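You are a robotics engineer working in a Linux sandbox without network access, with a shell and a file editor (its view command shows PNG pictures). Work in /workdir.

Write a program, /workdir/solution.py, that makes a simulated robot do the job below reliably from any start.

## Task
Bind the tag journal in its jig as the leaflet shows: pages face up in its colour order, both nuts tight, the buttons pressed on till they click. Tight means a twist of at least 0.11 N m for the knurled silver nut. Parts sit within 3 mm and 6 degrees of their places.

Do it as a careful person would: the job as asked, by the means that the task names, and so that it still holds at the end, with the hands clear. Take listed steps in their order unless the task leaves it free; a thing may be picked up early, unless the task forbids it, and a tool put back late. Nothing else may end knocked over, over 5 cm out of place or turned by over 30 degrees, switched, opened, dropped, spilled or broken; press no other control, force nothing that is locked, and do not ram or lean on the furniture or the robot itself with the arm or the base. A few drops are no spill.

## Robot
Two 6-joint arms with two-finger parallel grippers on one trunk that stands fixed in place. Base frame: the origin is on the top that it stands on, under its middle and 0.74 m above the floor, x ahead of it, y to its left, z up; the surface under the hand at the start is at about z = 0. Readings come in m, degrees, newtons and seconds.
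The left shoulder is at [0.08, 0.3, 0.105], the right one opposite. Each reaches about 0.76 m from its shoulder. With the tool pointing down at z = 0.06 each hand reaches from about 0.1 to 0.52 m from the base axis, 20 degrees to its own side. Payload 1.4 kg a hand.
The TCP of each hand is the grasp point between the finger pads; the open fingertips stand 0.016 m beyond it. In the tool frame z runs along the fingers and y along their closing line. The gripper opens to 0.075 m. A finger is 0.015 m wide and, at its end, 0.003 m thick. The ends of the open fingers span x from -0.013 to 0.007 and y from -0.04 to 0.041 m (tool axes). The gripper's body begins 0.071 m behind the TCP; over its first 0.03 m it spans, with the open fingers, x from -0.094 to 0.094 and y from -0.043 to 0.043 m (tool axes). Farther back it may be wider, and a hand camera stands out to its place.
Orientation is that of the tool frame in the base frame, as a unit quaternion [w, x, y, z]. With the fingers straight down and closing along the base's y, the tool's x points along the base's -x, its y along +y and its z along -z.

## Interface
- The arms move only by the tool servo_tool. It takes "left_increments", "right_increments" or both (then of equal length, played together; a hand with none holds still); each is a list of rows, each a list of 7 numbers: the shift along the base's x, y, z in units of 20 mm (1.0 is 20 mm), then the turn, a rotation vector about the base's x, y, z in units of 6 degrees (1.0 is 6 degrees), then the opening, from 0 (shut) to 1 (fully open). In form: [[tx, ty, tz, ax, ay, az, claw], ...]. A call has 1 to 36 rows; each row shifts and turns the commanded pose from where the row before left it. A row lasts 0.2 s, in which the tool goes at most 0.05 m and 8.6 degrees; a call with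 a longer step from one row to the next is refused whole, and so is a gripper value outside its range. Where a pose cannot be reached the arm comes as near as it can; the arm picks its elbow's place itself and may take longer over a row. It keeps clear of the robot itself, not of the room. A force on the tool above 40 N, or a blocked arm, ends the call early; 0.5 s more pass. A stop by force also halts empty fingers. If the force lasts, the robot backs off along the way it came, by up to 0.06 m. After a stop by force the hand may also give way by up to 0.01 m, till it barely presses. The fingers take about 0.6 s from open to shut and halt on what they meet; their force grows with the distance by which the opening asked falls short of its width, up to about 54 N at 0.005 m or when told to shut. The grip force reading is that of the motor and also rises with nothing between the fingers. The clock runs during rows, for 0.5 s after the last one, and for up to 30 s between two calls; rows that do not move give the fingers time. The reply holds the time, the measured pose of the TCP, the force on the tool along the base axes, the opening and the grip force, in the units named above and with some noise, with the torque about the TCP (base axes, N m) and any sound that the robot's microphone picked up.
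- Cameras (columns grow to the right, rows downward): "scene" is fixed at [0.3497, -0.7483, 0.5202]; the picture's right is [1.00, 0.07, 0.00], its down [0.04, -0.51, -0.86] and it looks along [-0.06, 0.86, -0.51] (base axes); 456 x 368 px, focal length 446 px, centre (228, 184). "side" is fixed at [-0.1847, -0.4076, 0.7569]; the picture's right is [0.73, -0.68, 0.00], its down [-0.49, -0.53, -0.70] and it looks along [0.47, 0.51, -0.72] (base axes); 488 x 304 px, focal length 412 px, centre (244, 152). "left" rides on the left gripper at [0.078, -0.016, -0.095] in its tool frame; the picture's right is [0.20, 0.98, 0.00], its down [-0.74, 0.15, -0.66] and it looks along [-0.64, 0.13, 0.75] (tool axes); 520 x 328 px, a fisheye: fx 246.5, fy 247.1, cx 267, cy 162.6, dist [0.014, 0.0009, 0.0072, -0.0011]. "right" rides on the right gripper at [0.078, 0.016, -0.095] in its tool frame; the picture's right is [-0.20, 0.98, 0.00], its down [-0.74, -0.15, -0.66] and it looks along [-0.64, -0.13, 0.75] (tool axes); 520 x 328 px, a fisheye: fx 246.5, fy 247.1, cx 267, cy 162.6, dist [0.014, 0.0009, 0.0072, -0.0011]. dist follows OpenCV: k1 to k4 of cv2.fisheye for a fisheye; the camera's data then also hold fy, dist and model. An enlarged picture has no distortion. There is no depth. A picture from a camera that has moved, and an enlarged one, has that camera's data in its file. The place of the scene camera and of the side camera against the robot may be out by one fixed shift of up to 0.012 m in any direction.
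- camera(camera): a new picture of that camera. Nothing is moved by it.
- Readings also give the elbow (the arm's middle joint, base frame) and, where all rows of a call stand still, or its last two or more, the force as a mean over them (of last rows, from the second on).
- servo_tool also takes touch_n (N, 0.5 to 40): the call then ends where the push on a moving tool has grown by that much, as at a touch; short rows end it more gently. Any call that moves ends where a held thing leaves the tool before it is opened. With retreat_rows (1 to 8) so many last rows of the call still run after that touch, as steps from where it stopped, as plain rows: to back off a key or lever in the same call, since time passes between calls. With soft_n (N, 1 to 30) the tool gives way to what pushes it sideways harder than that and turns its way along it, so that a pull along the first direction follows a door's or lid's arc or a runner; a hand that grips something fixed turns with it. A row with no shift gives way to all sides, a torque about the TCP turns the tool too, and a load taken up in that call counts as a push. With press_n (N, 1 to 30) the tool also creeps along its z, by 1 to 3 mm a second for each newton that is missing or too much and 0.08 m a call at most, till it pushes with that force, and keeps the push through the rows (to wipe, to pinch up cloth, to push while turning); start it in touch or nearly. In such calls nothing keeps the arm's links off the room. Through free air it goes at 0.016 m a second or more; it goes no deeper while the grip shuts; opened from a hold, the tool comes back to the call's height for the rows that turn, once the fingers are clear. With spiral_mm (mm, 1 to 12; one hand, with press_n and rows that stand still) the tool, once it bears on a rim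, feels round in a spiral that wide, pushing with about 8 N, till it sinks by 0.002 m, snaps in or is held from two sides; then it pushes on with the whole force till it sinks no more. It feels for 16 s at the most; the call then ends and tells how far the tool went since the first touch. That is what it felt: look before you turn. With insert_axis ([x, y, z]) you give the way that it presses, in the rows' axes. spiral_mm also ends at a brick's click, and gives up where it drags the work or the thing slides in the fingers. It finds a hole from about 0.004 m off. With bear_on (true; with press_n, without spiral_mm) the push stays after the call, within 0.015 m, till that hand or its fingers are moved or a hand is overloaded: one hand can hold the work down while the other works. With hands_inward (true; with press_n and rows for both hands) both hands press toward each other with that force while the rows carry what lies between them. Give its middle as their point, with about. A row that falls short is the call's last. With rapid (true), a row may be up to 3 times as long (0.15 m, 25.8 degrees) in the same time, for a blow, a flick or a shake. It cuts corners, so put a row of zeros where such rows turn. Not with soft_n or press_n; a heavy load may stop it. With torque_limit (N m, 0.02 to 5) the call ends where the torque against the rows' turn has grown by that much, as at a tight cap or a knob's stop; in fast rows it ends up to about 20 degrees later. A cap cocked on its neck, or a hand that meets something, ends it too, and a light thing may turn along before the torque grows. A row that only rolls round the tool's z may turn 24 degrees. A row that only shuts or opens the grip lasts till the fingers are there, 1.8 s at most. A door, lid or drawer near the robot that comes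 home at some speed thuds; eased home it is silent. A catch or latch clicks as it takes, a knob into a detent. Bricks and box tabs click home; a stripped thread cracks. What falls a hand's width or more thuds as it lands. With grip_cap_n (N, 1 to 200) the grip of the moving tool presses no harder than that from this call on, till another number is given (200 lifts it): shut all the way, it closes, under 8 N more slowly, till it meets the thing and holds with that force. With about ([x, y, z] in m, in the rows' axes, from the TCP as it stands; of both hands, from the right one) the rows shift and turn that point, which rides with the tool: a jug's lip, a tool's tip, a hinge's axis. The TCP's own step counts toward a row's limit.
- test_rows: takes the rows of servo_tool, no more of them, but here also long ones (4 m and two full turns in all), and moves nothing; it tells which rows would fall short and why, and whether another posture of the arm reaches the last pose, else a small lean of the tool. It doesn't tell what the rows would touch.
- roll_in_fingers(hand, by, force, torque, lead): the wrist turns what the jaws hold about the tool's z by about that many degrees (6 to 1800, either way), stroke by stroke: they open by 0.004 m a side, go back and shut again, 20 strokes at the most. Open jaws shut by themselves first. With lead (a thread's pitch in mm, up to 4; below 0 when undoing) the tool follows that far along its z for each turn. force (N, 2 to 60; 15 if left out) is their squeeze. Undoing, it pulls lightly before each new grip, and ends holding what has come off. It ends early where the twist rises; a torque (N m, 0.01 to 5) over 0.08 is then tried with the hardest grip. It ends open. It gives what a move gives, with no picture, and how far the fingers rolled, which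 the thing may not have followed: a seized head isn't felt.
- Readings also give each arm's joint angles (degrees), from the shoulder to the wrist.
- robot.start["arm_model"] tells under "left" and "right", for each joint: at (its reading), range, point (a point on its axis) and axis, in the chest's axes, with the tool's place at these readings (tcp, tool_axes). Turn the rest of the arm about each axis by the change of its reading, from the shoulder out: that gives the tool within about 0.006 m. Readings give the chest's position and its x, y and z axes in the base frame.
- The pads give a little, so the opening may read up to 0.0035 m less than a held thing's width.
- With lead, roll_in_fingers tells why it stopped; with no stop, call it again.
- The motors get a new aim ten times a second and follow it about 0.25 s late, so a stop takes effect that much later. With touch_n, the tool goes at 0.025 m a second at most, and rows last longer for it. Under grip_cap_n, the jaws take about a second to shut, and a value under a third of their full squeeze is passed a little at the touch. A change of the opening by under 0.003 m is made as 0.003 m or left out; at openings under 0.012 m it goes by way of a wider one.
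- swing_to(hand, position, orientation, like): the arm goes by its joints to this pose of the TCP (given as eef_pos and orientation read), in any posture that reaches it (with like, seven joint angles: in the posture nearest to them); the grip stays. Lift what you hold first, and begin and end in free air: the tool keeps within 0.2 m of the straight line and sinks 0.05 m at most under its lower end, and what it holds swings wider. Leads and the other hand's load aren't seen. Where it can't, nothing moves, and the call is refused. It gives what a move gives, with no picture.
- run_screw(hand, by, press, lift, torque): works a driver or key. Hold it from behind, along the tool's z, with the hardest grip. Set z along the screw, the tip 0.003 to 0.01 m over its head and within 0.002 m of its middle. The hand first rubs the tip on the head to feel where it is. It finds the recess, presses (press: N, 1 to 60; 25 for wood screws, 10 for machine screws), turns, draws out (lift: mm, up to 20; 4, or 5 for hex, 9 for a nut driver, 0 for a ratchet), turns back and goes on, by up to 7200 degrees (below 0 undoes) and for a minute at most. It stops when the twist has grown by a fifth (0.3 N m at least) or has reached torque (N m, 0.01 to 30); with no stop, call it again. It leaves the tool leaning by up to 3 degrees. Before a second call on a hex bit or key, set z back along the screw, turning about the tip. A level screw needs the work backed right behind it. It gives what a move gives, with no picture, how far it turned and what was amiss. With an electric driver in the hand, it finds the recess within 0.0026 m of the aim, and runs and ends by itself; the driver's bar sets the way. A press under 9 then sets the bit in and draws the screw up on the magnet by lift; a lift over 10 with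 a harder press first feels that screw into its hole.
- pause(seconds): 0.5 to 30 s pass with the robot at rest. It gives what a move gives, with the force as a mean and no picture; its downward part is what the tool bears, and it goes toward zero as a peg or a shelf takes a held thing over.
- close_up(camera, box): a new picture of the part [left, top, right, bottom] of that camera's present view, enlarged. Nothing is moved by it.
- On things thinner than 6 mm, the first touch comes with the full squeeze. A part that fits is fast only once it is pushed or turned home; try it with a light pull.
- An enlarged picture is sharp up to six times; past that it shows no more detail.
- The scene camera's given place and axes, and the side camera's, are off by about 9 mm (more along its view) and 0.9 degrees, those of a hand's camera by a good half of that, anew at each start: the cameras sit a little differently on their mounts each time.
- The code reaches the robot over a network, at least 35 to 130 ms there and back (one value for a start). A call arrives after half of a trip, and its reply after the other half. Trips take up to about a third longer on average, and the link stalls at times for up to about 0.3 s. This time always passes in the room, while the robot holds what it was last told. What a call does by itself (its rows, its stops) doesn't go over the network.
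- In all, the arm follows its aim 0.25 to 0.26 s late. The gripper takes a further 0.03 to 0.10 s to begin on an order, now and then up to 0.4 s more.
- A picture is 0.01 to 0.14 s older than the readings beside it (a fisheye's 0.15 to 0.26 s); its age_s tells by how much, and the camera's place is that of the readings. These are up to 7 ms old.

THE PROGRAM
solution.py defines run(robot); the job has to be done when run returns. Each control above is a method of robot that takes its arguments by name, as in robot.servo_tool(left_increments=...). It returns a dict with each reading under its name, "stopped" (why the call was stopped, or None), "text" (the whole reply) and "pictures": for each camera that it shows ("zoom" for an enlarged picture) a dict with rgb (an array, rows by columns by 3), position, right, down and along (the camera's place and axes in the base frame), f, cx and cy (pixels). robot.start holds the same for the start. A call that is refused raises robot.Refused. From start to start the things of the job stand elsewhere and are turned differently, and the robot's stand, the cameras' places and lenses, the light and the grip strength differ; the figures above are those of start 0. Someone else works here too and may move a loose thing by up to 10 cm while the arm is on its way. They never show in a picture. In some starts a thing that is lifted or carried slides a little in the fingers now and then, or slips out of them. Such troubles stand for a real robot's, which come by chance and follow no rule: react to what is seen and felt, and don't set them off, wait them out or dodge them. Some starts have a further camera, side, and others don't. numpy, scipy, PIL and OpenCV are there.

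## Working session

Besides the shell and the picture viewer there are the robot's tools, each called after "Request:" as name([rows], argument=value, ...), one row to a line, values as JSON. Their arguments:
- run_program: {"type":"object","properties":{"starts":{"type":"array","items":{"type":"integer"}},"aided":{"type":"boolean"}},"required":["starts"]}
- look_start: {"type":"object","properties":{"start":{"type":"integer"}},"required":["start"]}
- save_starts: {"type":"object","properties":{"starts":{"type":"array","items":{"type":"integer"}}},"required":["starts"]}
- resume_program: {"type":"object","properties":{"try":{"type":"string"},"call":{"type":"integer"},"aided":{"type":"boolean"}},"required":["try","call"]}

Start 0 reads:
time_s: 0.0
left_eef_pos: [0.3984, 0.297, 0.1298]
left_orientation: [0.002, -0.003, 1.0, -0.003]
left_force: [0.2, -0.2, 0.2]
left_moment: [-0.01, 0.0, -0.02]
left_opening: 0.075
left_finger_force: 0.1
left_joint angles: [0.3, 24.8, 0.0, 73.2, 81.8, 89.7, 0.6]
left_elbow: [0.191, 0.2991, 0.345]
right_eef_pos: [0.3981, -0.2977, 0.1311]
right_orientation: [0.001, 0.002, 1.0, 0.003]
right_force: [-0.8, 0.6, -0.7]
right_moment: [0.0, 0.01, -0.02]
right_opening: 0.075
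right_finger_force: 0.1
right_joint angles: [0.2, 24.9, 0.0, 72.7, 82.3, 89.7, 0.4]
right_elbow: [0.191, -0.3, 0.3451]
chest position: [0.0, -0.0001, 0.1051]
chest axes: [[1.0, 0.0, 0.0], [0.0, 1.0, 0.0], [0.0, 0.0, 1.0]]
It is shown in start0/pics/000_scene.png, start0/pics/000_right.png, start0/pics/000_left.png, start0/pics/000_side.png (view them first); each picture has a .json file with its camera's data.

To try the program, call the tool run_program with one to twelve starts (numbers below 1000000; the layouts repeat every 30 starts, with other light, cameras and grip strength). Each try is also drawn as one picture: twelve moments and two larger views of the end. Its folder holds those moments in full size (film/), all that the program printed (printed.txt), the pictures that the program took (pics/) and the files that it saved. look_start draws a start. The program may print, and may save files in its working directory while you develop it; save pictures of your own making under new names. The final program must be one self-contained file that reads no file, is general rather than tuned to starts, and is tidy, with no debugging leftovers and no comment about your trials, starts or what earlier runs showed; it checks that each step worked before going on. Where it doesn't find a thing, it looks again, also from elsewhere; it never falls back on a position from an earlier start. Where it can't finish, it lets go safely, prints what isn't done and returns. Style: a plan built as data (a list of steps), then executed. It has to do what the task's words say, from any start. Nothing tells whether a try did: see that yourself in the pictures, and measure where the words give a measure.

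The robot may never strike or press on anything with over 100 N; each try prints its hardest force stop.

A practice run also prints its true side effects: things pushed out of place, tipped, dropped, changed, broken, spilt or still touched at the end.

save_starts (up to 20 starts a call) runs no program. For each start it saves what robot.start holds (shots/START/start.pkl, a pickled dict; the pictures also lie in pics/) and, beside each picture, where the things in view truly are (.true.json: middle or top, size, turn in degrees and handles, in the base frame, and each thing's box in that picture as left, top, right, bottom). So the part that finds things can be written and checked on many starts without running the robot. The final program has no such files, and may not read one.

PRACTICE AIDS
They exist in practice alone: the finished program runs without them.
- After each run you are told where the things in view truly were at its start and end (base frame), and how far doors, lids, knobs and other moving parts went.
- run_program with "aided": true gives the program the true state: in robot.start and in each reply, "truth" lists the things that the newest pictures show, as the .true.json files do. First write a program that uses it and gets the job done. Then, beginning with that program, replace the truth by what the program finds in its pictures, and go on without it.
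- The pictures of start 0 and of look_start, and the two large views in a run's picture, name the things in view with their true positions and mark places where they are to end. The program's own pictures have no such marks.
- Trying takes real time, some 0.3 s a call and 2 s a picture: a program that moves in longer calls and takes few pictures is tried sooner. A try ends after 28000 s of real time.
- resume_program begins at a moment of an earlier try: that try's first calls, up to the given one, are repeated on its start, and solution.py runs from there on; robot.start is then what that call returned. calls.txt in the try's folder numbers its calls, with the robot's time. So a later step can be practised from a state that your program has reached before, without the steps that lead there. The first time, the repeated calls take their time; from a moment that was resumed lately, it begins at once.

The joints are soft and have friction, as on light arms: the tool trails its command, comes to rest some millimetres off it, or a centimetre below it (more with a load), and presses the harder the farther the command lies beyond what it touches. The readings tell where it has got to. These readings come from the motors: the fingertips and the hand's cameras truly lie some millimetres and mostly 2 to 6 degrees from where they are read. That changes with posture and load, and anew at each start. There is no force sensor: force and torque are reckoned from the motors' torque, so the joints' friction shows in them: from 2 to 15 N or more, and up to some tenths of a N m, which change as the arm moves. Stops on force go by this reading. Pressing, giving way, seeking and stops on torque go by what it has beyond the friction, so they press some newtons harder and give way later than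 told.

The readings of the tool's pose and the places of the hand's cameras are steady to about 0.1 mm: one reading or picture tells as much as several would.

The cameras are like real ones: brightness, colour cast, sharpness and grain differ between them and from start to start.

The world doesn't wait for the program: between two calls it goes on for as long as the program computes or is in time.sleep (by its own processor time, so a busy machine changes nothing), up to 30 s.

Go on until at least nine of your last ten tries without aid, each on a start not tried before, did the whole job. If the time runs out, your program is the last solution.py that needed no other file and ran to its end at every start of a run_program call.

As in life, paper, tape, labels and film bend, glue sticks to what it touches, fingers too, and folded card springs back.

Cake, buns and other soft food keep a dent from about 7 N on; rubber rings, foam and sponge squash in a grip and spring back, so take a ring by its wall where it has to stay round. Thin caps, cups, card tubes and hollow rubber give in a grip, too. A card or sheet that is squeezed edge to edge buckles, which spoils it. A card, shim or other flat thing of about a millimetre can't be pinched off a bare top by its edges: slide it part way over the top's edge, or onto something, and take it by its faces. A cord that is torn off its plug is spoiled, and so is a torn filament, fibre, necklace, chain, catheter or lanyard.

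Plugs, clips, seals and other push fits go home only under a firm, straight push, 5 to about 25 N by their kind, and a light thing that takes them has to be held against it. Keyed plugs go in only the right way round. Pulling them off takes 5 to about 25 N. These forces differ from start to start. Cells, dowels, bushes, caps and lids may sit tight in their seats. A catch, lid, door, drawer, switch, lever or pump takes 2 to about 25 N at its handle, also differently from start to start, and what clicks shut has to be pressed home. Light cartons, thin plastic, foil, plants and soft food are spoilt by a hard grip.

```bash
cd /workdir; ls -laR . | head -50; for f in start0/pics/*.json; do echo $f; cat $f; echo; done; nproc; free -g; python3 -c "import cv2, scipy, numpy; print(cv2.__version__, scipy.__version__, numpy.__version__)"
```

```text
.:
total 16
drwxr-xr-x  4 agent agent 4096 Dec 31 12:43 .
drwxr-xr-x 22 root  root  4096 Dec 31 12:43 ..
drwxr-xr-x  2 agent agent 4096 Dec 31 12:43 pics
drwxr-xr-x  3 agent agent 4096 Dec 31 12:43 start0

./pics:
total 8
drwxr-xr-x 2 agent agent 4096 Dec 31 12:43 .
drwxr-xr-x 4 agent agent 4096 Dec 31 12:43 ..

./start0:
total 12
drwxr-xr-x 3 agent agent 4096 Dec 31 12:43 .
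drwxr-xr-x 4 agent agent 4096 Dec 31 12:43 ..
drwxr-xr-x 2 agent agent 4096 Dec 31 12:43 pics

./start0/pics:
total 1080
drwxr-xr-x 2 agent agent   4096 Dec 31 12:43 .
drwxr-xr-x 3 agent agent   4096 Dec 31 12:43 ..
-rw-r--r-- 1 agent agent    273 Jan  1  1970 000_left.json
-rw-r--r-- 1 agent agent 259925 Jan  1  1970 000_left.png
-rw-r--r-- 1 agent agent    275 Jan  1  1970 000_right.json
-rw-r--r-- 1 agent agent 230592 Jan  1  1970 000_right.png
-rw-r--r-- 1 agent agent    197 Jan  1  1970 000_scene.json
-rw-r--r-- 1 agent agent 289163 Jan  1  1970 000_scene.png
-rw-r--r-- 1 agent agent    197 Jan  1  1970 000_side.json
-rw-r--r-- 1 agent agent 293210 Jan  1  1970 000_side.png
start0/pics/000_left.json
{"position": [0.3207, 0.2806, 0.2232], "right": [-0.2088, 0.9779, -0.0054], "down": [0.7343, 0.1604, 0.6597], "along": [0.646, 0.1338, -0.7516], "f": 246.5, "cx": 267.0, "cy": 162.6, "fy": 247.1, "dist": [0.014, 0.0009, 0.0072, -0.0011], "model": "fisheye", "age_s": 0.227}
start0/pics/000_right.json
{"position": [0.3196, -0.2816, 0.2254], "right": [0.2061, 0.9785, 0.0067], "down": [0.7358, -0.1595, 0.6581], "along": [0.6451, -0.1307, -0.7529], "f": 246.5, "cx": 267.0, "cy": 162.6, "fy": 247.1, "dist": [0.014, 0.0009, 0.0072, -0.0011], "model": "fisheye", "age_s": 0.173}
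start0/pics/000_scene.json
{"position": [0.3497, -0.7483, 0.5202], "right": [0.9976, 0.0687, 0.0], "down": [0.035, -0.5079, -0.8607], "along": [-0.0591, 0.8586, -0.5091], "f": 446.1, "cx": 228.0, "cy": 184.0, "age_s": 0.029}
start0/pics/000_side.json
{"position": [-0.1847, -0.4076, 0.7569], "right": [0.732, -0.6813, 0.0], "down": [-0.4896, -0.526, -0.6954], "along": [0.4738, 0.509, -0.7186], "f": 412.5, "cx": 244.0, "cy": 152.0, "age_s": 0.029}
2
               total        used        free      shared  buff/cache   available
Mem:               3           0           3           0           0           3
Swap:              0           0           0
4.12.0 1.16.1 2.3.5
```

View /workdir/start0/pics/000_scene.png

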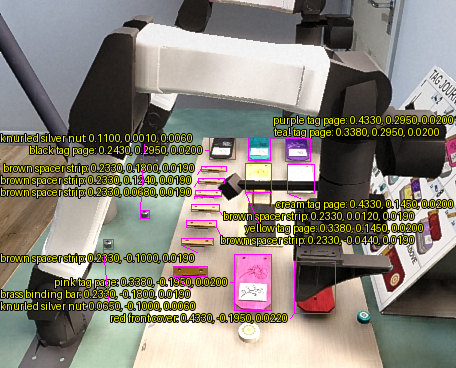

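View /workdir/start0/pics/000_right.png

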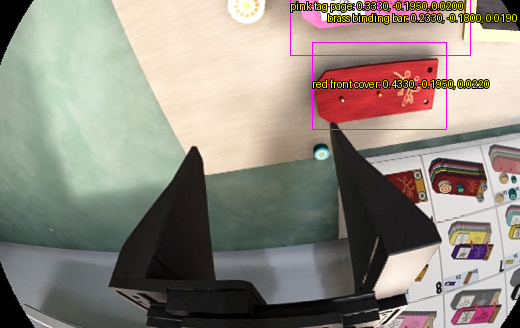

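View /workdir/start0/pics/000_left.png

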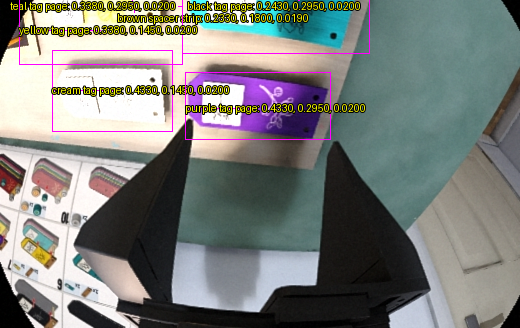

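View /workdir/start0/pics/000_side.png

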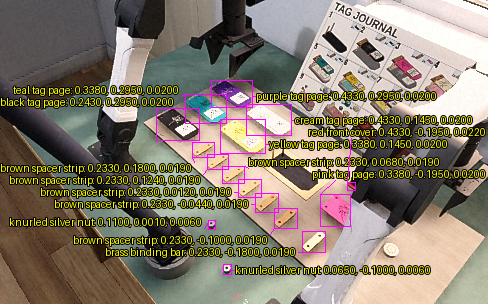

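Request:
save_starts(starts=[0,1,2,3,4,5,6,7,8,9,10,11,12,13,14])

```text
shots/0: start.pkl, pics/000_scene.true.json, pics/000_right.true.json, pics/000_left.true.json, pics/000_side.true.json
shots/1: start.pkl, pics/000_scene.true.json, pics/000_right.true.json, pics/000_left.true.json, pics/000_side.true.json
shots/2: start.pkl, pics/000_scene.true.json, pics/000_right.true.json, pics/000_left.true.json, pics/000_side.true.json
shots/3: start.pkl, pics/000_scene.true.json, pics/000_right.true.json, pics/000_left.true.json, pics/000_side.true.json
shots/4: start.pkl, pics/000_scene.true.json, pics/000_right.true.json, pics/000_left.true.json, pics/000_side.true.json
shots/5: start.pkl, pics/000_scene.true.json, pics/000_right.true.json, pics/000_left.true.json, pics/000_side.true.json
shots/6: start.pkl, pics/000_scene.true.json, pics/000_right.true.json, pics/000_left.true.json, pics/000_side.true.json
shots/7: start.pkl, pics/000_scene.true.json, pics/000_right.true.json, pics/000_left.true.json, pics/000_side.true.json
shots/8: start.pkl, pics/000_scene.true.json, pics/000_right.true.json, pics/000_left.true.json, pics/000_side.true.json
shots/9: start.pkl, pics/000_scene.true.json, pics/000_right.true.json, pics/000_left.true.json, pics/000_side.true.json
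shots/10: start.pkl, pics/000_scene.true.json, pics/000_right.true.json, pics/000_left.true.json, pics/000_side.true.json
shots/11: start.pkl, pics/000_scene.true.json, pics/000_right.true.json, pics/000_left.true.json, pics/000_side.true.json
shots/12: start.pkl, pics/000_scene.true.json, pics/000_right.true.json, pics/000_left.true.json, pics/000_side.true.json
shots/13: start.pkl, pics/000_scene.true.json, pics/000_right.true.json, pics/000_left.true.json, pics/000_side.true.json
shots/14: start.pkl, pics/000_scene.true.json, pics/000_right.true.json, pics/000_left.true.json, pics/000_side.true.json
```

Request:
look_start(start=1)

```text
time_s: 0.0
left_eef_pos: [0.3972, 0.2972, 0.1327]
left_orientation: [-0.002, -0.002, 1.0, -0.003]
left_force: [-1.2, 0.0, -0.1]
left_moment: [-0.01, 0.01, 0.03]
left_opening: 0.075
left_finger_force: 0.2
left_joint angles: [0.2, 25.0, 0.0, 72.4, 82.9, 89.7, 0.5]
left_elbow: [0.1909, 0.2991, 0.344]
right_eef_pos: [0.3989, -0.2972, 0.1308]
right_orientation: [0.003, 0.002, 1.0, 0.002]
right_force: [-0.6, 0.4, -0.7]
right_moment: [-0.02, 0.0, -0.02]
right_opening: 0.075
right_finger_force: 0.0
right_joint angles: [0.2, 24.8, 0.0, 72.8, 82.0, 89.7, 0.5]
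right_elbow: [0.191, -0.299, 0.345]
chest position: [-0.0002, 0.0, 0.1048]
chest axes: [[1.0, 0.0, 0.0], [0.0, 1.0, 0.0], [0.0, 0.0, 1.0]]
pictures: runs/002_start1/pics/000_scene.png, runs/002_start1/pics/000_right.png, runs/002_start1/pics/000_left.png, runs/002_start1/pics/000_side.png
```

```bash
cd /workdir; ls shots/0/pics; cat shots/0/pics/000_side.true.json; echo; python3 -c "
import pickle
d=pickle.load(open('shots/0/start.pkl','rb'))
for k,v in d.items():
    if k!='pictures': print(k,v)
for k,v in d['pictures'].items():
    print(k,{a:(b if a!='rgb' else b.shape) for a,b in v.items()})
"
```

```text
000_left.json
000_left.png
000_left.true.json
000_right.json
000_right.png
000_right.true.json
000_scene.json
000_scene.png
000_scene.true.json
000_side.json
000_side.png
000_side.true.json
{"time_s": 0.0, "things": [{"name": "black tag page", "centre": [0.243, 0.295, 0.02], "size": [0.125, 0.056, 0.006], "yaw": -90.0, "tilt": 0, "foot_top_z": [0.017, 0.023], "box": [156, 108, 199, 140]}, {"name": "brown spacer strip", "centre": [0.233, 0.18, 0.019], "size": [0.016, 0.056, 0.003], "yaw": -90.0, "tilt": 0, "foot_top_z": [0.017, 0.02], "box": [192, 142, 214, 157]}, {"name": "pink tag page", "centre": [0.338, -0.195, 0.02], "size": [0.125, 0.056, 0.006], "yaw": -90.0, "tilt": 0, "foot_top_z": [0.017, 0.023], "box": [320, 194, 350, 226]}, {"name": "brown spacer strip", "centre": [0.233, 0.124, 0.019], "size": [0.016, 0.056, 0.003], "yaw": -90.0, "tilt": 0, "foot_top_z": [0.017, 0.02], "box": [207, 154, 228, 169]}, {"name": "cream tag page", "centre": [0.433, 0.145, 0.02], "size": [0.125, 0.056, 0.006], "yaw": -90.0, "tilt": 0, "foot_top_z": [0.017, 0.023], "box": [246, 104, 291, 135]}, {"name": "brown spacer strip", "centre": [0.233, 0.068, 0.019], "size": [0.016, 0.056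, 0.003], "yaw": -90.0, "tilt": 0, "foot_top_z": [0.017, 0.02], "box": [222, 166, 244, 183]}, {"name": "teal tag page", "centre": [0.338, 0.295, 0.02], "size": [0.125, 0.056, 0.006], "yaw": -90.0, "tilt": 0, "foot_top_z": [0.017, 0.023], "box": [185, 94, 226, 123]}, {"name": "brown spacer strip", "centre": [0.233, 0.012, 0.019], "size": [0.016, 0.056, 0.003], "yaw": -90.0, "tilt": 0, "foot_top_z": [0.017, 0.02], "box": [238, 179, 261, 197]}, {"name": "yellow tag page", "centre": [0.338, 0.145, 0.02], "size": [0.125, 0.056, 0.006], "yaw": -90.0, "tilt": 0, "foot_top_z": [0.017, 0.023], "box": [220, 119, 265, 153]}, {"name": "brown spacer strip", "centre": [0.233, -0.044, 0.019], "size": [0.016, 0.056, 0.003], "yaw": -90.0, "tilt": 0, "foot_top_z": [0.017, 0.02], "box": [255, 193, 278, 212]}, {"name": "purple tag page", "centre": [0.433, 0.295, 0.02], "size": [0.125, 0.056, 0.006], "yaw": -90.0, "tilt": 0, "foot_top_z": [0.017, 0.023], "box": [211, 80, 252, 107]}, {"name": "brown spacer strip", "centre": [0.233, -0.1, 0.019], "size": [0.016, 0.056, 0.003], "yaw": -90.0, "tilt": 0, "foot_top_z": [0.017, 0.02], "box": [274, 208, 297, 228]}, {"name": "red front cover", "centre": [0.433, -0.195, 0.022], "size": [0.125, 0.056, 0.01], "yaw": -90.0, "tilt": 0, "foot_top_z": [0.017, 0.027], "box": [347, 182, 355, 190]}, {"name": "brass binding bar", "centre": [0.233, -0.18, 0.019], "size": [0.016, 0.056, 0.004], "yaw": -90.0, "tilt": 0, "foot_top_z": [0.017, 0.021], "box": [302, 231, 325, 252]}, {"name": "knurled silver nut", "centre": [0.11, 0.001, 0.006], "size": [0.016, 0.016, 0.011], "yaw": 85.0, "tilt": 0, "foot_top_z": [0.0, 0.011], "box": [208, 220, 215, 229]}, {"name": "knurled silver nut", "centre": [0.065, -0.1, 0.006], "size": [0.016, 0.016, 0.011], "yaw": 15.0, "tilt":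 0, "foot_top_z": [0.0, 0.011], "box": [223, 264, 231, 274]}]}
stopped None
text time_s: 0.0
left_eef_pos: [0.3984, 0.297, 0.1298]
left_orientation: [0.002, -0.003, 1.0, -0.003]
left_force: [0.2, -0.2, 0.2]
left_moment: [-0.01, 0.0, -0.02]
left_opening: 0.075
left_finger_force: 0.1
left_joint angles: [0.3, 24.8, 0.0, 73.2, 81.8, 89.7, 0.6]
left_elbow: [0.191, 0.2991, 0.345]
right_eef_pos: [0.3981, -0.2977, 0.1311]
right_orientation: [0.001, 0.002, 1.0, 0.003]
right_force: [-0.8, 0.6, -0.7]
right_moment: [0.0, 0.01, -0.02]
right_opening: 0.075
right_finger_force: 0.1
right_joint angles: [0.2, 24.9, 0.0, 72.7, 82.3, 89.7, 0.4]
right_elbow: [0.191, -0.3, 0.3451]
chest position: [0.0, -0.0001, 0.1051]
chest axes: [[1.0, 0.0, 0.0], [0.0, 1.0, 0.0], [0.0, 0.0, 1.0]]
time_s 0.0
left_eef_pos [0.3984, 0.297, 0.1298]
left_orientation [0.002, -0.003, 1.0, -0.003]
left_force [0.2, -0.2, 0.2]
left_moment [-0.01, 0.0, -0.02]
left_opening 0.075
left_finger_force 0.1
left_joint angles [0.3, 24.8, 0.0, 73.2, 81.8, 89.7, 0.6]
left_elbow [0.191, 0.2991, 0.345]
right_eef_pos [0.3981, -0.2977, 0.1311]
right_orientation [0.001, 0.002, 1.0, 0.003]
right_force [-0.8, 0.6, -0.7]
right_moment [0.0, 0.01, -0.02]
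right_opening 0.075
right_finger_force 0.1
right_joint angles [0.2, 24.9, 0.0, 72.7, 82.3, 89.7, 0.4]
right_elbow [0.191, -0.3, 0.3451]
chest position [0.0, -0.0001, 0.1051]
chest axes [[1.0, 0.0, 0.0], [0.0, 1.0, 0.0], [0.0, 0.0, 1.0]]
arm_model {'left': {'at': [0.26, 24.77, 0.0, 73.2, 81.82, 89.71, 0.59], 'range': [[-148.0, 173.0], [-88.0, 118.0], [0.0, 0.0], [2.0, 175.0], [-88.0, 88.0], [2.0, 178.0], [-118.0, 118.0]], 'point': [[0.06, 0.3, -0.0409], [0.08, 0.2999, 0.0], [0.08, 0.2999, 0.0], [0.1906, 0.2994, 0.2397], [0.4416, 0.2982, 0.2652], [0.4813, 0.2981, 0.1913], [0.442, 0.2981, 0.1559]], 'axis': [[0.0, 0.0, -1.0], [0.0045, 1.0, 0.0], [0.0, 0.0, 0.0], [0.0045, 1.0, 0.0], [0.0045, 1.0, 0.0], [1.0, -0.0045, 0.0036], [-0.0036, 0.005, 1.0]], 'slides': [False, False, False, False, False, False, False], 'tcp': [0.3984, 0.2972, 0.0247], 'tool_axes': [[-1.0, -0.0057, -0.0036], [-0.0057, 1.0, -0.0051], [0.0036, -0.005, -1.0]]}, 'right': {'at': [0.2, 24.87, 0.0, 72.74, 82.27, 89.68, 0.39], 'range': [[-148.0, 173.0], [-88.0, 118.0], [0.0, 0.0], [2.0, 175.0], [-88.0, 88.0], [2.0, 178.0], [-118.0, 118.0]], 'point': [[0.06, -0.3, -0.0409], [0.08, -0.2999, 0.0], [0.08, -0.2999, 0.0], [0.191, -0.2995, 0.2395], [0.4418, -0.2987, 0.2666], [0.4815, -0.2986, 0.1926], [0.442, -0.2985, 0.1573]], 'axis': [[0.0, 0.0, 1.0], [-0.0034, 1.0, 0.0], [0.0, 0.0, 0.0], [-0.0034, 1.0, 0.0], [-0.0034, 1.0, 0.0], [-1.0, -0.0034, -0.0021], [0.002, 0.0056, -1.0]], 'slides': [False, False, False, False, False, False, False], 'tcp': [0.3983, -0.2976, 0.0262], 'tool_axes': [[-1.0, 0.0033, -0.002], [0.0033, 1.0, 0.0056], [0.002, 0.0056, -1.0]]}}
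scene {'position': array([ 0.3497, -0.7483,  0.5202]), 'right': array([0.9976, 0.0687, 0.    ]), 'down': array([ 0.035 , -0.5079, -0.8607]), 'along': array([-0.0591,  0.8586, -0.5091]), 'f': 446.1, 'cx': 228.0, 'cy': 184.0, 'age_s': 0.029, 'rgb': (368, 456, 3)}
right {'position': array([ 0.3196, -0.2816,  0.2254]), 'right': array([0.2061, 0.9785, 0.0067]), 'down': array([ 0.7358, -0.1595,  0.6581]), 'along': array([ 0.6451, -0.1307, -0.7529]), 'f': 246.5, 'cx': 267.0, 'cy': 162.6, 'fy': 247.1, 'dist': array([ 0.014 ,  0.0009,  0.0072, -0.0011]), 'model': 'fisheye', 'age_s': 0.173, 'rgb': (328, 520, 3)}
left {'position': array([0.3207, 0.2806, 0.2232]), 'right': array([-0.2088,  0.9779, -0.0054]), 'down': array([0.7343, 0.1604, 0.6597]), 'along': array([ 0.646 ,  0.1338, -0.7516]), 'f': 246.5, 'cx': 267.0, 'cy': 162.6, 'fy': 247.1, 'dist': array([ 0.014 ,  0.0009,  0.0072, -0.0011]), 'model': 'fisheye', 'age_s': 0.227, 'rgb': (328, 520, 3)}
side {'position': array([-0.1847, -0.4076,  0.7569]), 'right': array([ 0.732 , -0.6813,  0.    ]), 'down': array([-0.4896, -0.526 , -0.6954]), 'along': array([ 0.4738,  0.509 , -0.7186]), 'f': 412.5, 'cx': 244.0, 'cy': 152.0, 'age_s': 0.029, 'rgb': (304, 488, 3)}
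```

```bash
cd /workdir; python3 -c "
import cv2,numpy as np
ims=[cv2.imread(f'shots/{i}/pics/000_side.png') for i in range(12)]
print([i.shape for i in ims])
ims=[cv2.resize(i,(640,420)) for i in ims]
cv2.imwrite('pics/m.png',np.vstack([np.hstack(ims[i:i+3]) for i in range(0,12,3)]))
ims=[cv2.imread(f'shots/{i}/pics/000_scene.png') for i in range(12)]
print([i.shape for i in ims])
ims=[cv2.resize(i,(560,420)) for i in ims]
cv2.imwrite('pics/m2.png',np.vstack([np.hstack(ims[i:i+3]) for i in range(0,12,3)]))
"
```

```text
[(304, 488, 3), (304, 488, 3), (304, 488, 3), (304, 488, 3), (304, 488, 3), (304, 488, 3), (304, 488, 3), (304, 488, 3), (304, 488, 3), (304, 488, 3), (304, 488, 3), (304, 488, 3)]
[(368, 456, 3), (368, 456, 3), (368, 456, 3), (368, 456, 3), (368, 456, 3), (368, 456, 3), (368, 456, 3), (368, 456, 3), (368, 456, 3), (368, 456, 3), (368, 456, 3), (368, 456, 3)]
```

View /workdir/pics/m.png

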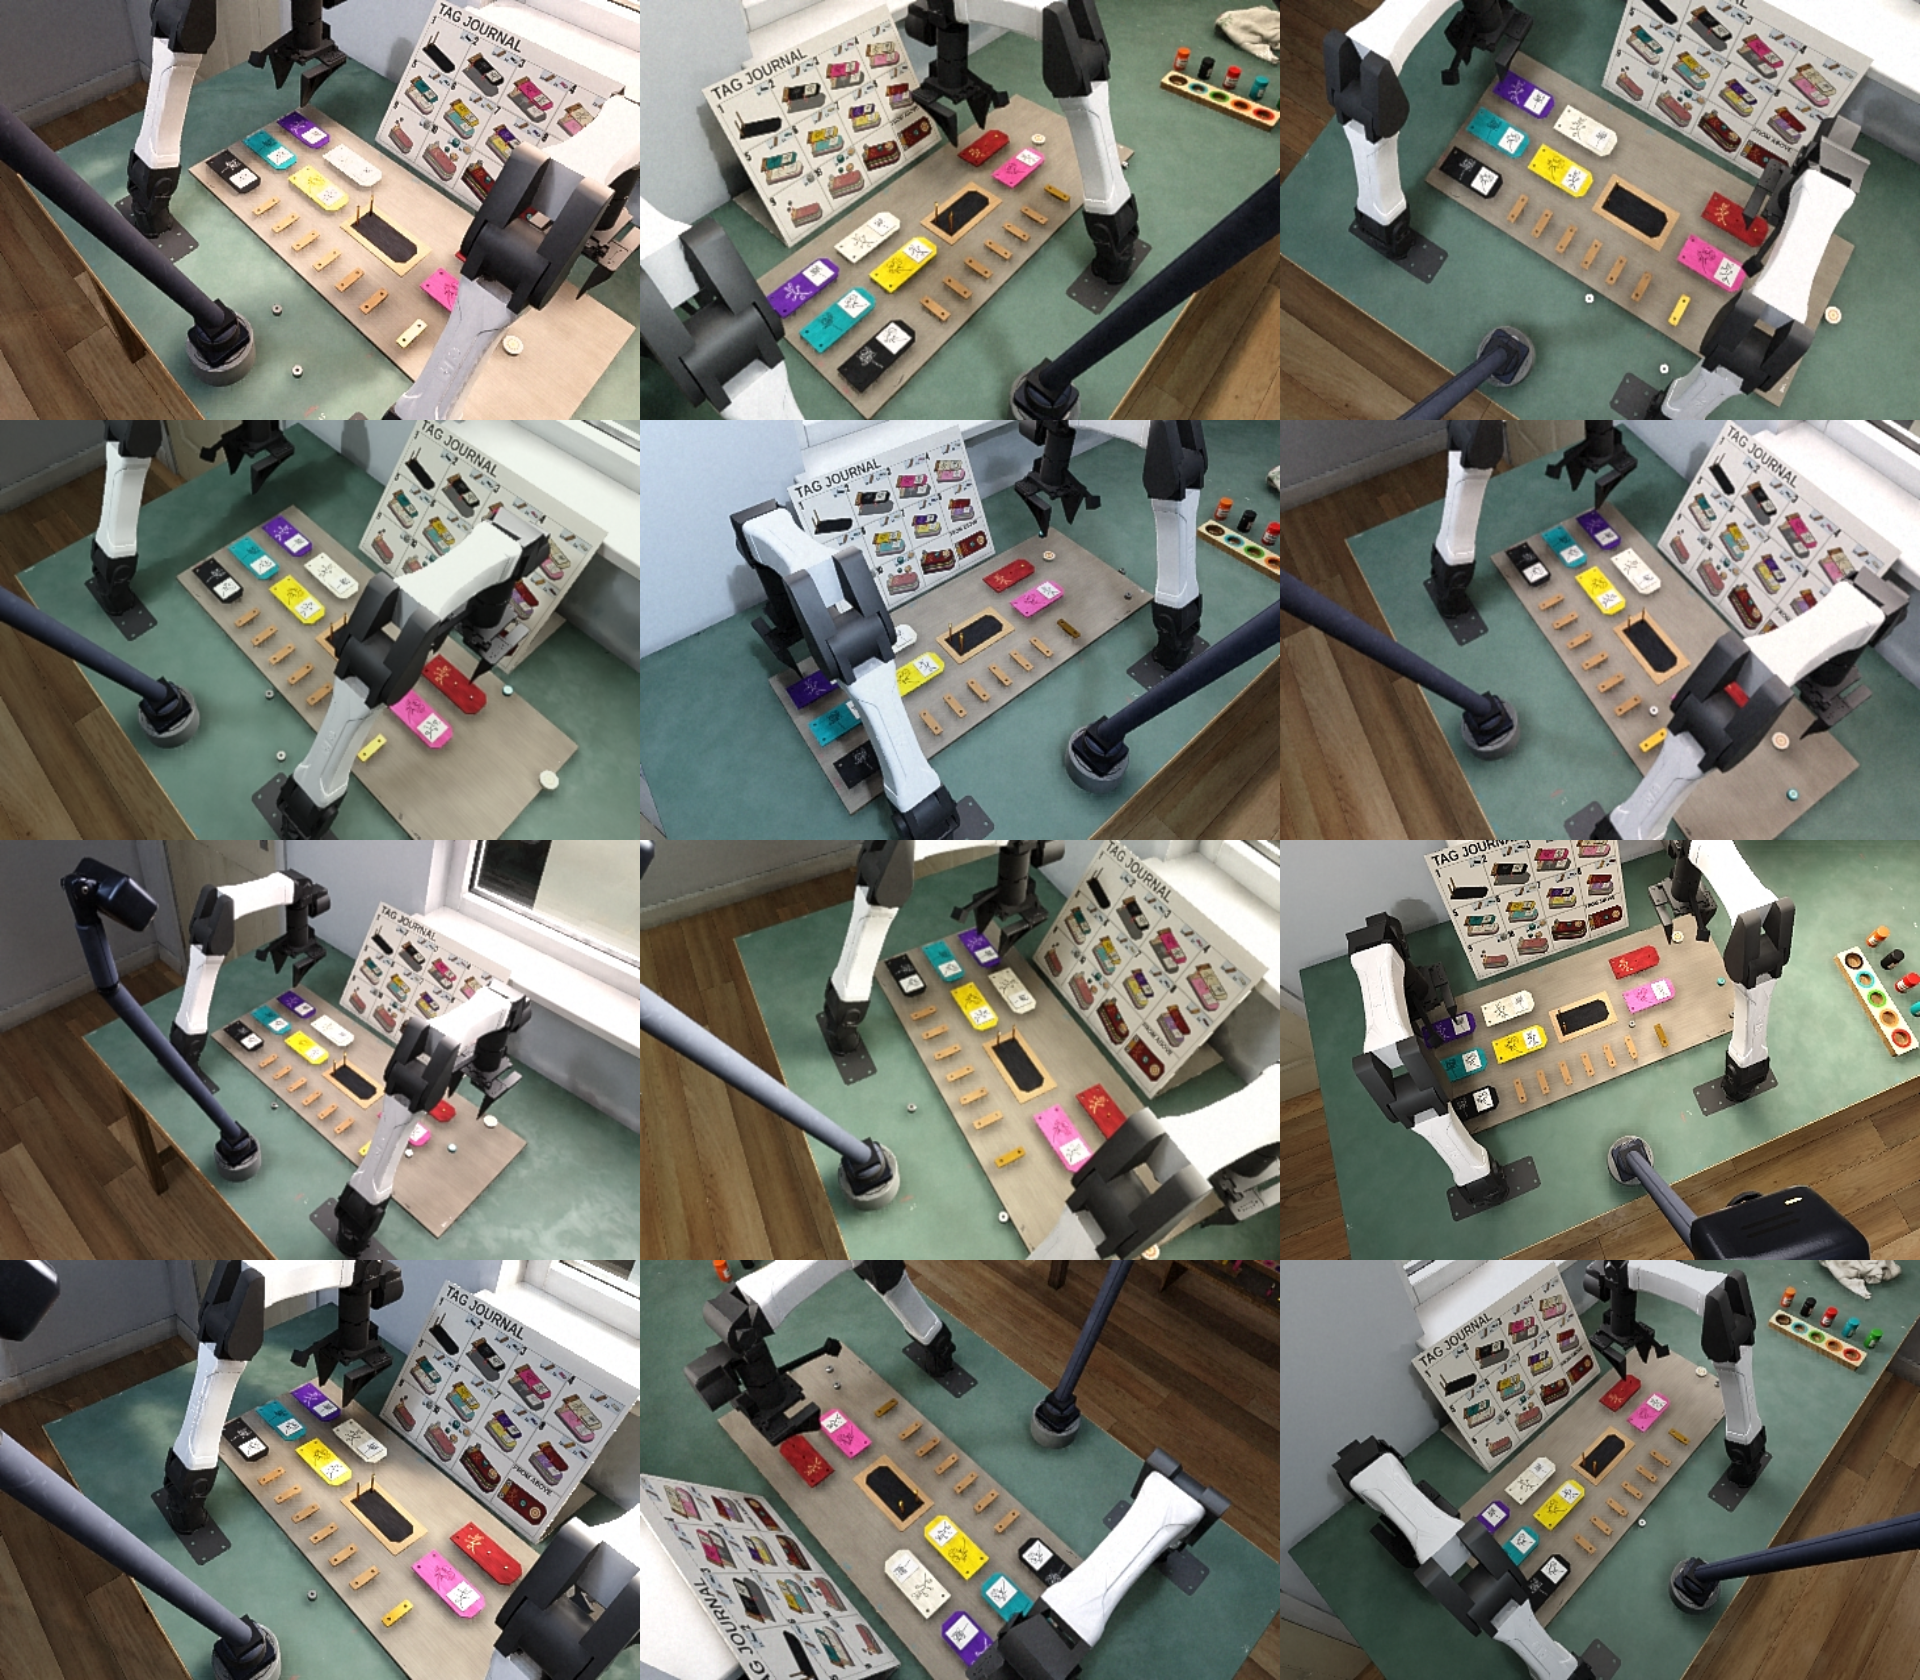

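View /workdir/pics/m2.png

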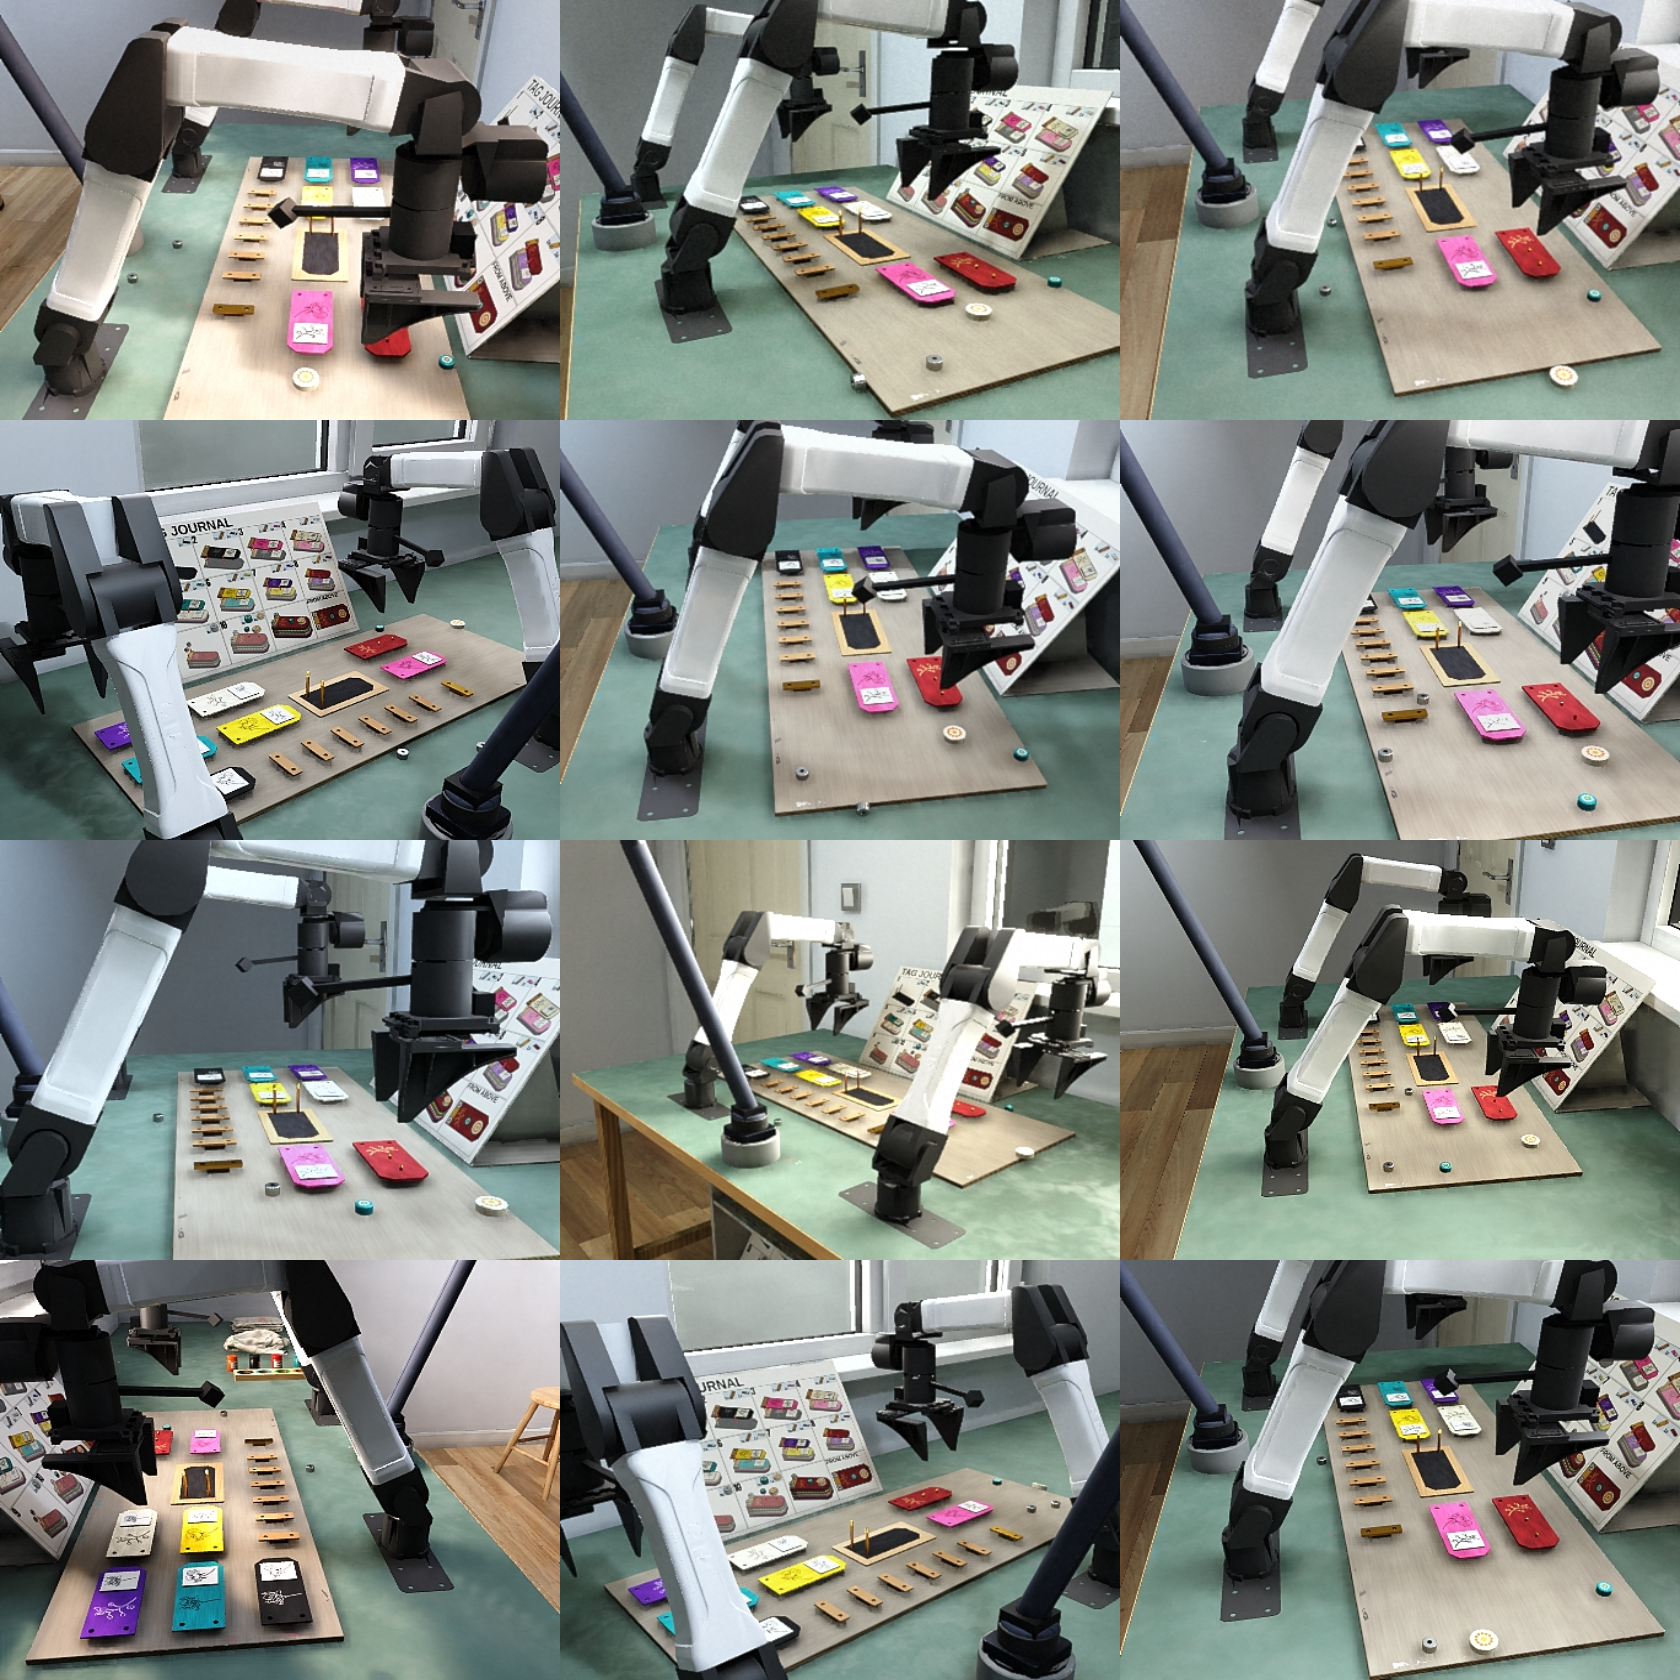

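Request:
save_starts(starts=[15,16,17,18,19,20,21,22,23,24,25,26,27,28,29])

```text
shots/15: start.pkl, pics/000_scene.true.json, pics/000_right.true.json, pics/000_left.true.json, pics/000_side.true.json
shots/16: start.pkl, pics/000_scene.true.json, pics/000_right.true.json, pics/000_left.true.json, pics/000_side.true.json
shots/17: start.pkl, pics/000_scene.true.json, pics/000_right.true.json, pics/000_left.true.json, pics/000_side.true.json
shots/18: start.pkl, pics/000_scene.true.json, pics/000_right.true.json, pics/000_left.true.json, pics/000_side.true.json
shots/19: start.pkl, pics/000_scene.true.json, pics/000_right.true.json, pics/000_left.true.json, pics/000_side.true.json
shots/20: start.pkl, pics/000_scene.true.json, pics/000_right.true.json, pics/000_left.true.json, pics/000_side.true.json
shots/21: start.pkl, pics/000_scene.true.json, pics/000_right.true.json, pics/000_left.true.json, pics/000_side.true.json
shots/22: start.pkl, pics/000_scene.true.json, pics/000_right.true.json, pics/000_left.true.json, pics/000_side.true.json
shots/23: start.pkl, pics/000_scene.true.json, pics/000_right.true.json, pics/000_left.true.json, pics/000_side.true.json
shots/24: start.pkl, pics/000_scene.true.json, pics/000_right.true.json, pics/000_left.true.json, pics/000_side.true.json
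shots/25: start.pkl, pics/000_scene.true.json, pics/000_right.true.json, pics/000_left.true.json, pics/000_side.true.json
shots/26: start.pkl, pics/000_scene.true.json, pics/000_right.true.json, pics/000_left.true.json, pics/000_side.true.json
shots/27: start.pkl, pics/000_scene.true.json, pics/000_right.true.json, pics/000_left.true.json, pics/000_side.true.json
shots/28: start.pkl, pics/000_scene.true.json, pics/000_right.true.json, pics/000_left.true.json, pics/000_side.true.json
shots/29: start.pkl, pics/000_scene.true.json, pics/000_right.true.json, pics/000_left.true.json, pics/000_side.true.json
```

```bash
cd /workdir; cat > tools_truth.py <<'E'
import json,glob,sys
def things(s):
    out=[]
    for f in glob.glob(f'shots/{s}/pics/*.true.json'):
        for t in json.load(open(f))['things']:
            if not any(o['name']==t['name'] and o.get('centre')==t.get('centre') for o in out): out.append(t)
    return out
if __name__=='__main__':
    names={}
    for s in range(30):
        T=things(s)
        for t in T: names.setdefault(t['name'],t)
        line=f'{s}: '
        for n in ['black tag page','red front cover','pink tag page','knurled silver nut']:
            for t in T:
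                if t['name']==n: line+=f"{n.split()[0]} {t['centre']} {t['yaw']:.0f}; "
        print(line)
    for n,t in names.items(): print(t)
E
python3 tools_truth.py
```

```text
0: black [0.243, 0.295, 0.02] -90; red [0.433, -0.195, 0.022] -90; pink [0.338, -0.195, 0.02] -90; knurled [0.11, 0.001, 0.006] 85; knurled [0.065, -0.1, 0.006] 15; 
1: black [0.243, 0.095, 0.02] -90; red [0.433, -0.395, 0.022] -90; pink [0.338, -0.395, 0.02] -90; knurled [0.254, -0.571, 0.015] -171; knurled [0.177, -0.56, 0.007] -93; 
2: black [0.243, 0.245, 0.02] -90; red [0.433, -0.245, 0.022] -90; pink [0.338, -0.245, 0.02] -90; knurled [0.164, -0.076, 0.006] -64; knurled [0.132, -0.256, 0.006] -108; 
3: black [0.243, 0.195, 0.02] -90; red [0.433, -0.295, 0.022] -90; pink [0.338, -0.295, 0.02] -90; knurled [0.165, -0.077, 0.006] 3; knurled [0.109, -0.183, 0.006] 52; 
4: black [0.243, 0.295, 0.02] -90; red [0.433, -0.195, 0.022] -90; pink [0.338, -0.195, 0.02] -90; knurled [0.284, -0.422, 0.007] 174; knurled [0.219, -0.362, 0.015] 78; 
5: black [0.243, 0.295, 0.02] -90; red [0.433, -0.195, 0.022] -90; pink [0.338, -0.195, 0.02] -90; knurled [0.194, -0.262, 0.015] -115; knurled [0.267, -0.135, 0.015] 16; 
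6: black [0.243, 0.295, 0.02] -90; red [0.433, -0.195, 0.022] -90; pink [0.338, -0.195, 0.02] -90; knurled [0.156, 0.065, 0.006] 22; knurled [0.286, -0.251, 0.015] -96; 
7: black [0.243, 0.395, 0.02] -90; red [0.433, -0.095, 0.022] -90; pink [0.338, -0.095, 0.02] -90; knurled [0.12, 0.095, 0.006] -107; knurled [0.173, -0.16, 0.006] 83; 
8: black [0.243, 0.295, 0.02] -90; red [0.433, -0.195, 0.022] -90; pink [0.338, -0.195, 0.02] -90; knurled [0.286, -0.125, 0.015] -175; knurled [0.218, -0.368, 0.015] 150; 
9: black [0.243, 0.395, 0.02] -90; red [0.433, -0.095, 0.022] -90; pink [0.338, -0.095, 0.02] -90; knurled [0.148, 0.034, 0.006] -101; knurled [0.299, -0.267, 0.015] -180; 
10: black [0.243, 0.195, 0.02] -90; red [0.433, -0.295, 0.022] -90; pink [0.338, -0.295, 0.02] -90; knurled [0.272, -0.406, 0.015] -125; knurled [0.256, -0.456, 0.015] -164; 
11: black [0.243, 0.195, 0.02] -90; red [0.433, -0.295, 0.022] -90; pink [0.338, -0.295, 0.02] -90; knurled [0.168, -0.044, 0.006] -25; knurled [0.251, -0.49, 0.015] 34; 
12: black [0.243, 0.245, 0.02] -90; red [0.433, -0.245, 0.022] -90; pink [0.338, -0.245, 0.02] -90; knurled [0.146, -0.164, 0.006] 141; knurled [0.257, -0.19, 0.015] -71; 
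13: black [0.243, 0.345, 0.02] -90; red [0.433, -0.145, 0.022] -90; pink [0.338, -0.145, 0.02] -90; knurled [0.164, 0.104, 0.006] -171; knurled [0.295, -0.315, 0.015] 102; 
14: black [0.243, 0.395, 0.02] -90; red [0.433, -0.095, 0.022] -90; pink [0.338, -0.095, 0.02] -90; knurled [0.119, -0.124, 0.006] 109; knurled [0.273, -0.244, 0.015] -116; 
15: black [0.243, 0.295, 0.02] -90; red [0.433, -0.195, 0.022] -90; pink [0.338, -0.195, 0.02] -90; knurled [0.292, -0.334, 0.015] 45; knurled [0.203, -0.139, 0.015] -107; 
16: black [0.243, 0.095, 0.02] -90; red [0.433, -0.395, 0.022] -90; pink [0.338, -0.395, 0.02] -90; 
17: black [0.193, 0.245, 0.02] -90; red [0.383, -0.245, 0.022] -90; pink [0.288, -0.245, 0.02] -90; knurled [0.188, -0.404, 0.015] -139; 
18: black [0.243, 0.395, 0.02] -90; red [0.433, -0.095, 0.022] -90; pink [0.338, -0.095, 0.02] -90; knurled [0.204, -0.244, 0.015] -84; knurled [0.205, -0.04, 0.015] 40; 
19: black [0.243, 0.295, 0.02] -90; red [0.433, -0.195, 0.022] -90; pink [0.338, -0.195, 0.02] -90; knurled [0.14, -0.22, 0.006] -60; knurled [0.196, -0.24, 0.015] -9; 
20: black [0.243, 0.195, 0.02] -90; red [0.433, -0.295, 0.022] -90; pink [0.338, -0.295, 0.02] -90; knurled [0.226, -0.511, 0.015] 147; knurled [0.164, -0.502, 0.006] 49; 
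21: black [0.193, 0.345, 0.02] -90; red [0.383, -0.145, 0.022] -90; pink [0.288, -0.145, 0.02] -90; knurled [0.215, -0.255, 0.015] -127; knurled [0.137, -0.082, 0.015] 138; 
22: black [0.243, 0.295, 0.02] -90; red [0.433, -0.195, 0.022] -90; pink [0.338, -0.195, 0.02] -90; knurled [0.274, -0.396, 0.015] 83; knurled [0.119, -0.095, 0.006] 95; 
23: black [0.243, 0.195, 0.02] -90; red [0.433, -0.295, 0.022] -90; pink [0.338, -0.295, 0.02] -90; knurled [0.171, -0.12, 0.006] -35; knurled [0.167, -0.301, 0.006] 146; 
24: black [0.243, 0.295, 0.02] -90; red [0.433, -0.195, 0.022] -90; pink [0.338, -0.195, 0.02] -90; knurled [0.288, -0.377, 0.015] -43; knurled [0.169, -0.196, 0.006] 171; 
25: black [0.243, 0.395, 0.02] -90; red [0.433, -0.095, 0.022] -90; pink [0.338, -0.095, 0.02] -90; knurled [0.1, 0.088, 0.006] 76; knurled [0.234, -0.037, 0.015] -137; 
26: black [0.243, 0.345, 0.02] -90; red [0.433, -0.145, 0.022] -90; pink [0.338, -0.145, 0.02] -90; knurled [0.214, -0.177, 0.015] 47; knurled [0.118, -0.038, 0.006] 144; 
27: black [0.243, 0.195, 0.02] -90; red [0.433, -0.295, 0.022] -90; pink [0.338, -0.295, 0.02] -90; knurled [0.163, -0.219, 0.006] -66; knurled [0.189, -0.337, 0.015] -112; 
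28: black [0.243, 0.095, 0.02] -90; red [0.433, -0.395, 0.022] -90; pink [0.338, -0.395, 0.02] -90; knurled [0.282, -0.544, 0.015] 95; knurled [0.287, -0.302, 0.015] -14; 
29: black [0.243, 0.295, 0.02] -90; red [0.433, -0.195, 0.022] -90; pink [0.338, -0.195, 0.02] -90; knurled [0.272, -0.143, 0.015] 46; knurled [0.108, -0.116, 0.006] 53; 
{'name': 'black tag page', 'centre': [0.243, 0.295, 0.02], 'size': [0.125, 0.056, 0.006], 'yaw': -90.0, 'tilt': 0, 'foot_top_z': [0.017, 0.023], 'box': [156, 108, 199, 140]}
{'name': 'brown spacer strip', 'centre': [0.233, 0.18, 0.019], 'size': [0.016, 0.056, 0.003], 'yaw': -90.0, 'tilt': 0, 'foot_top_z': [0.017, 0.02], 'box': [192, 142, 214, 157]}
{'name': 'pink tag page', 'centre': [0.338, -0.195, 0.02], 'size': [0.125, 0.056, 0.006], 'yaw': -90.0, 'tilt': 0, 'foot_top_z': [0.017, 0.023], 'box': [320, 194, 350, 226]}
{'name': 'cream tag page', 'centre': [0.433, 0.145, 0.02], 'size': [0.125, 0.056, 0.006], 'yaw': -90.0, 'tilt': 0, 'foot_top_z': [0.017, 0.023], 'box': [246, 104, 291, 135]}
{'name': 'teal tag page', 'centre': [0.338, 0.295, 0.02], 'size': [0.125, 0.056, 0.006], 'yaw': -90.0, 'tilt': 0, 'foot_top_z': [0.017, 0.023], 'box': [185, 94, 226, 123]}
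{'name': 'yellow tag page', 'centre': [0.338, 0.145, 0.02], 'size': [0.125, 0.056, 0.006], 'yaw': -90.0, 'tilt': 0, 'foot_top_z': [0.017, 0.023], 'box': [220, 119, 265, 153]}
{'name': 'purple tag page', 'centre': [0.433, 0.295, 0.02], 'size': [0.125, 0.056, 0.006], 'yaw': -90.0, 'tilt': 0, 'foot_top_z': [0.017, 0.023], 'box': [211, 80, 252, 107]}
{'name': 'red front cover', 'centre': [0.433, -0.195, 0.022], 'size': [0.125, 0.056, 0.01], 'yaw': -90.0, 'tilt': 0, 'foot_top_z': [0.017, 0.027], 'box': [347, 182, 355, 190]}
{'name': 'brass binding bar', 'centre': [0.233, -0.18, 0.019], 'size': [0.016, 0.056, 0.004], 'yaw': -90.0, 'tilt': 0, 'foot_top_z': [0.017, 0.021], 'box': [302, 231, 325, 252]}
{'name': 'knurled silver nut', 'centre': [0.11, 0.001, 0.006], 'size': [0.016, 0.016, 0.011], 'yaw': 85.0, 'tilt': 0, 'foot_top_z': [0.0, 0.011], 'box': [208, 220, 215, 229]}
{'name': 'large cream button', 'centre': [0.361, -0.492, 0.014], 'size': [0.03, 0.03, 0.01], 'yaw': 96.0, 'tilt': 0, 'foot_top_z': [0.009, 0.019]}
{'name': 'small teal button', 'centre': [0.399, -0.587, 0.014], 'size': [0.018, 0.018, 0.01], 'yaw': 70.0, 'tilt': 0, 'foot_top_z': [0.009, 0.019]}
```

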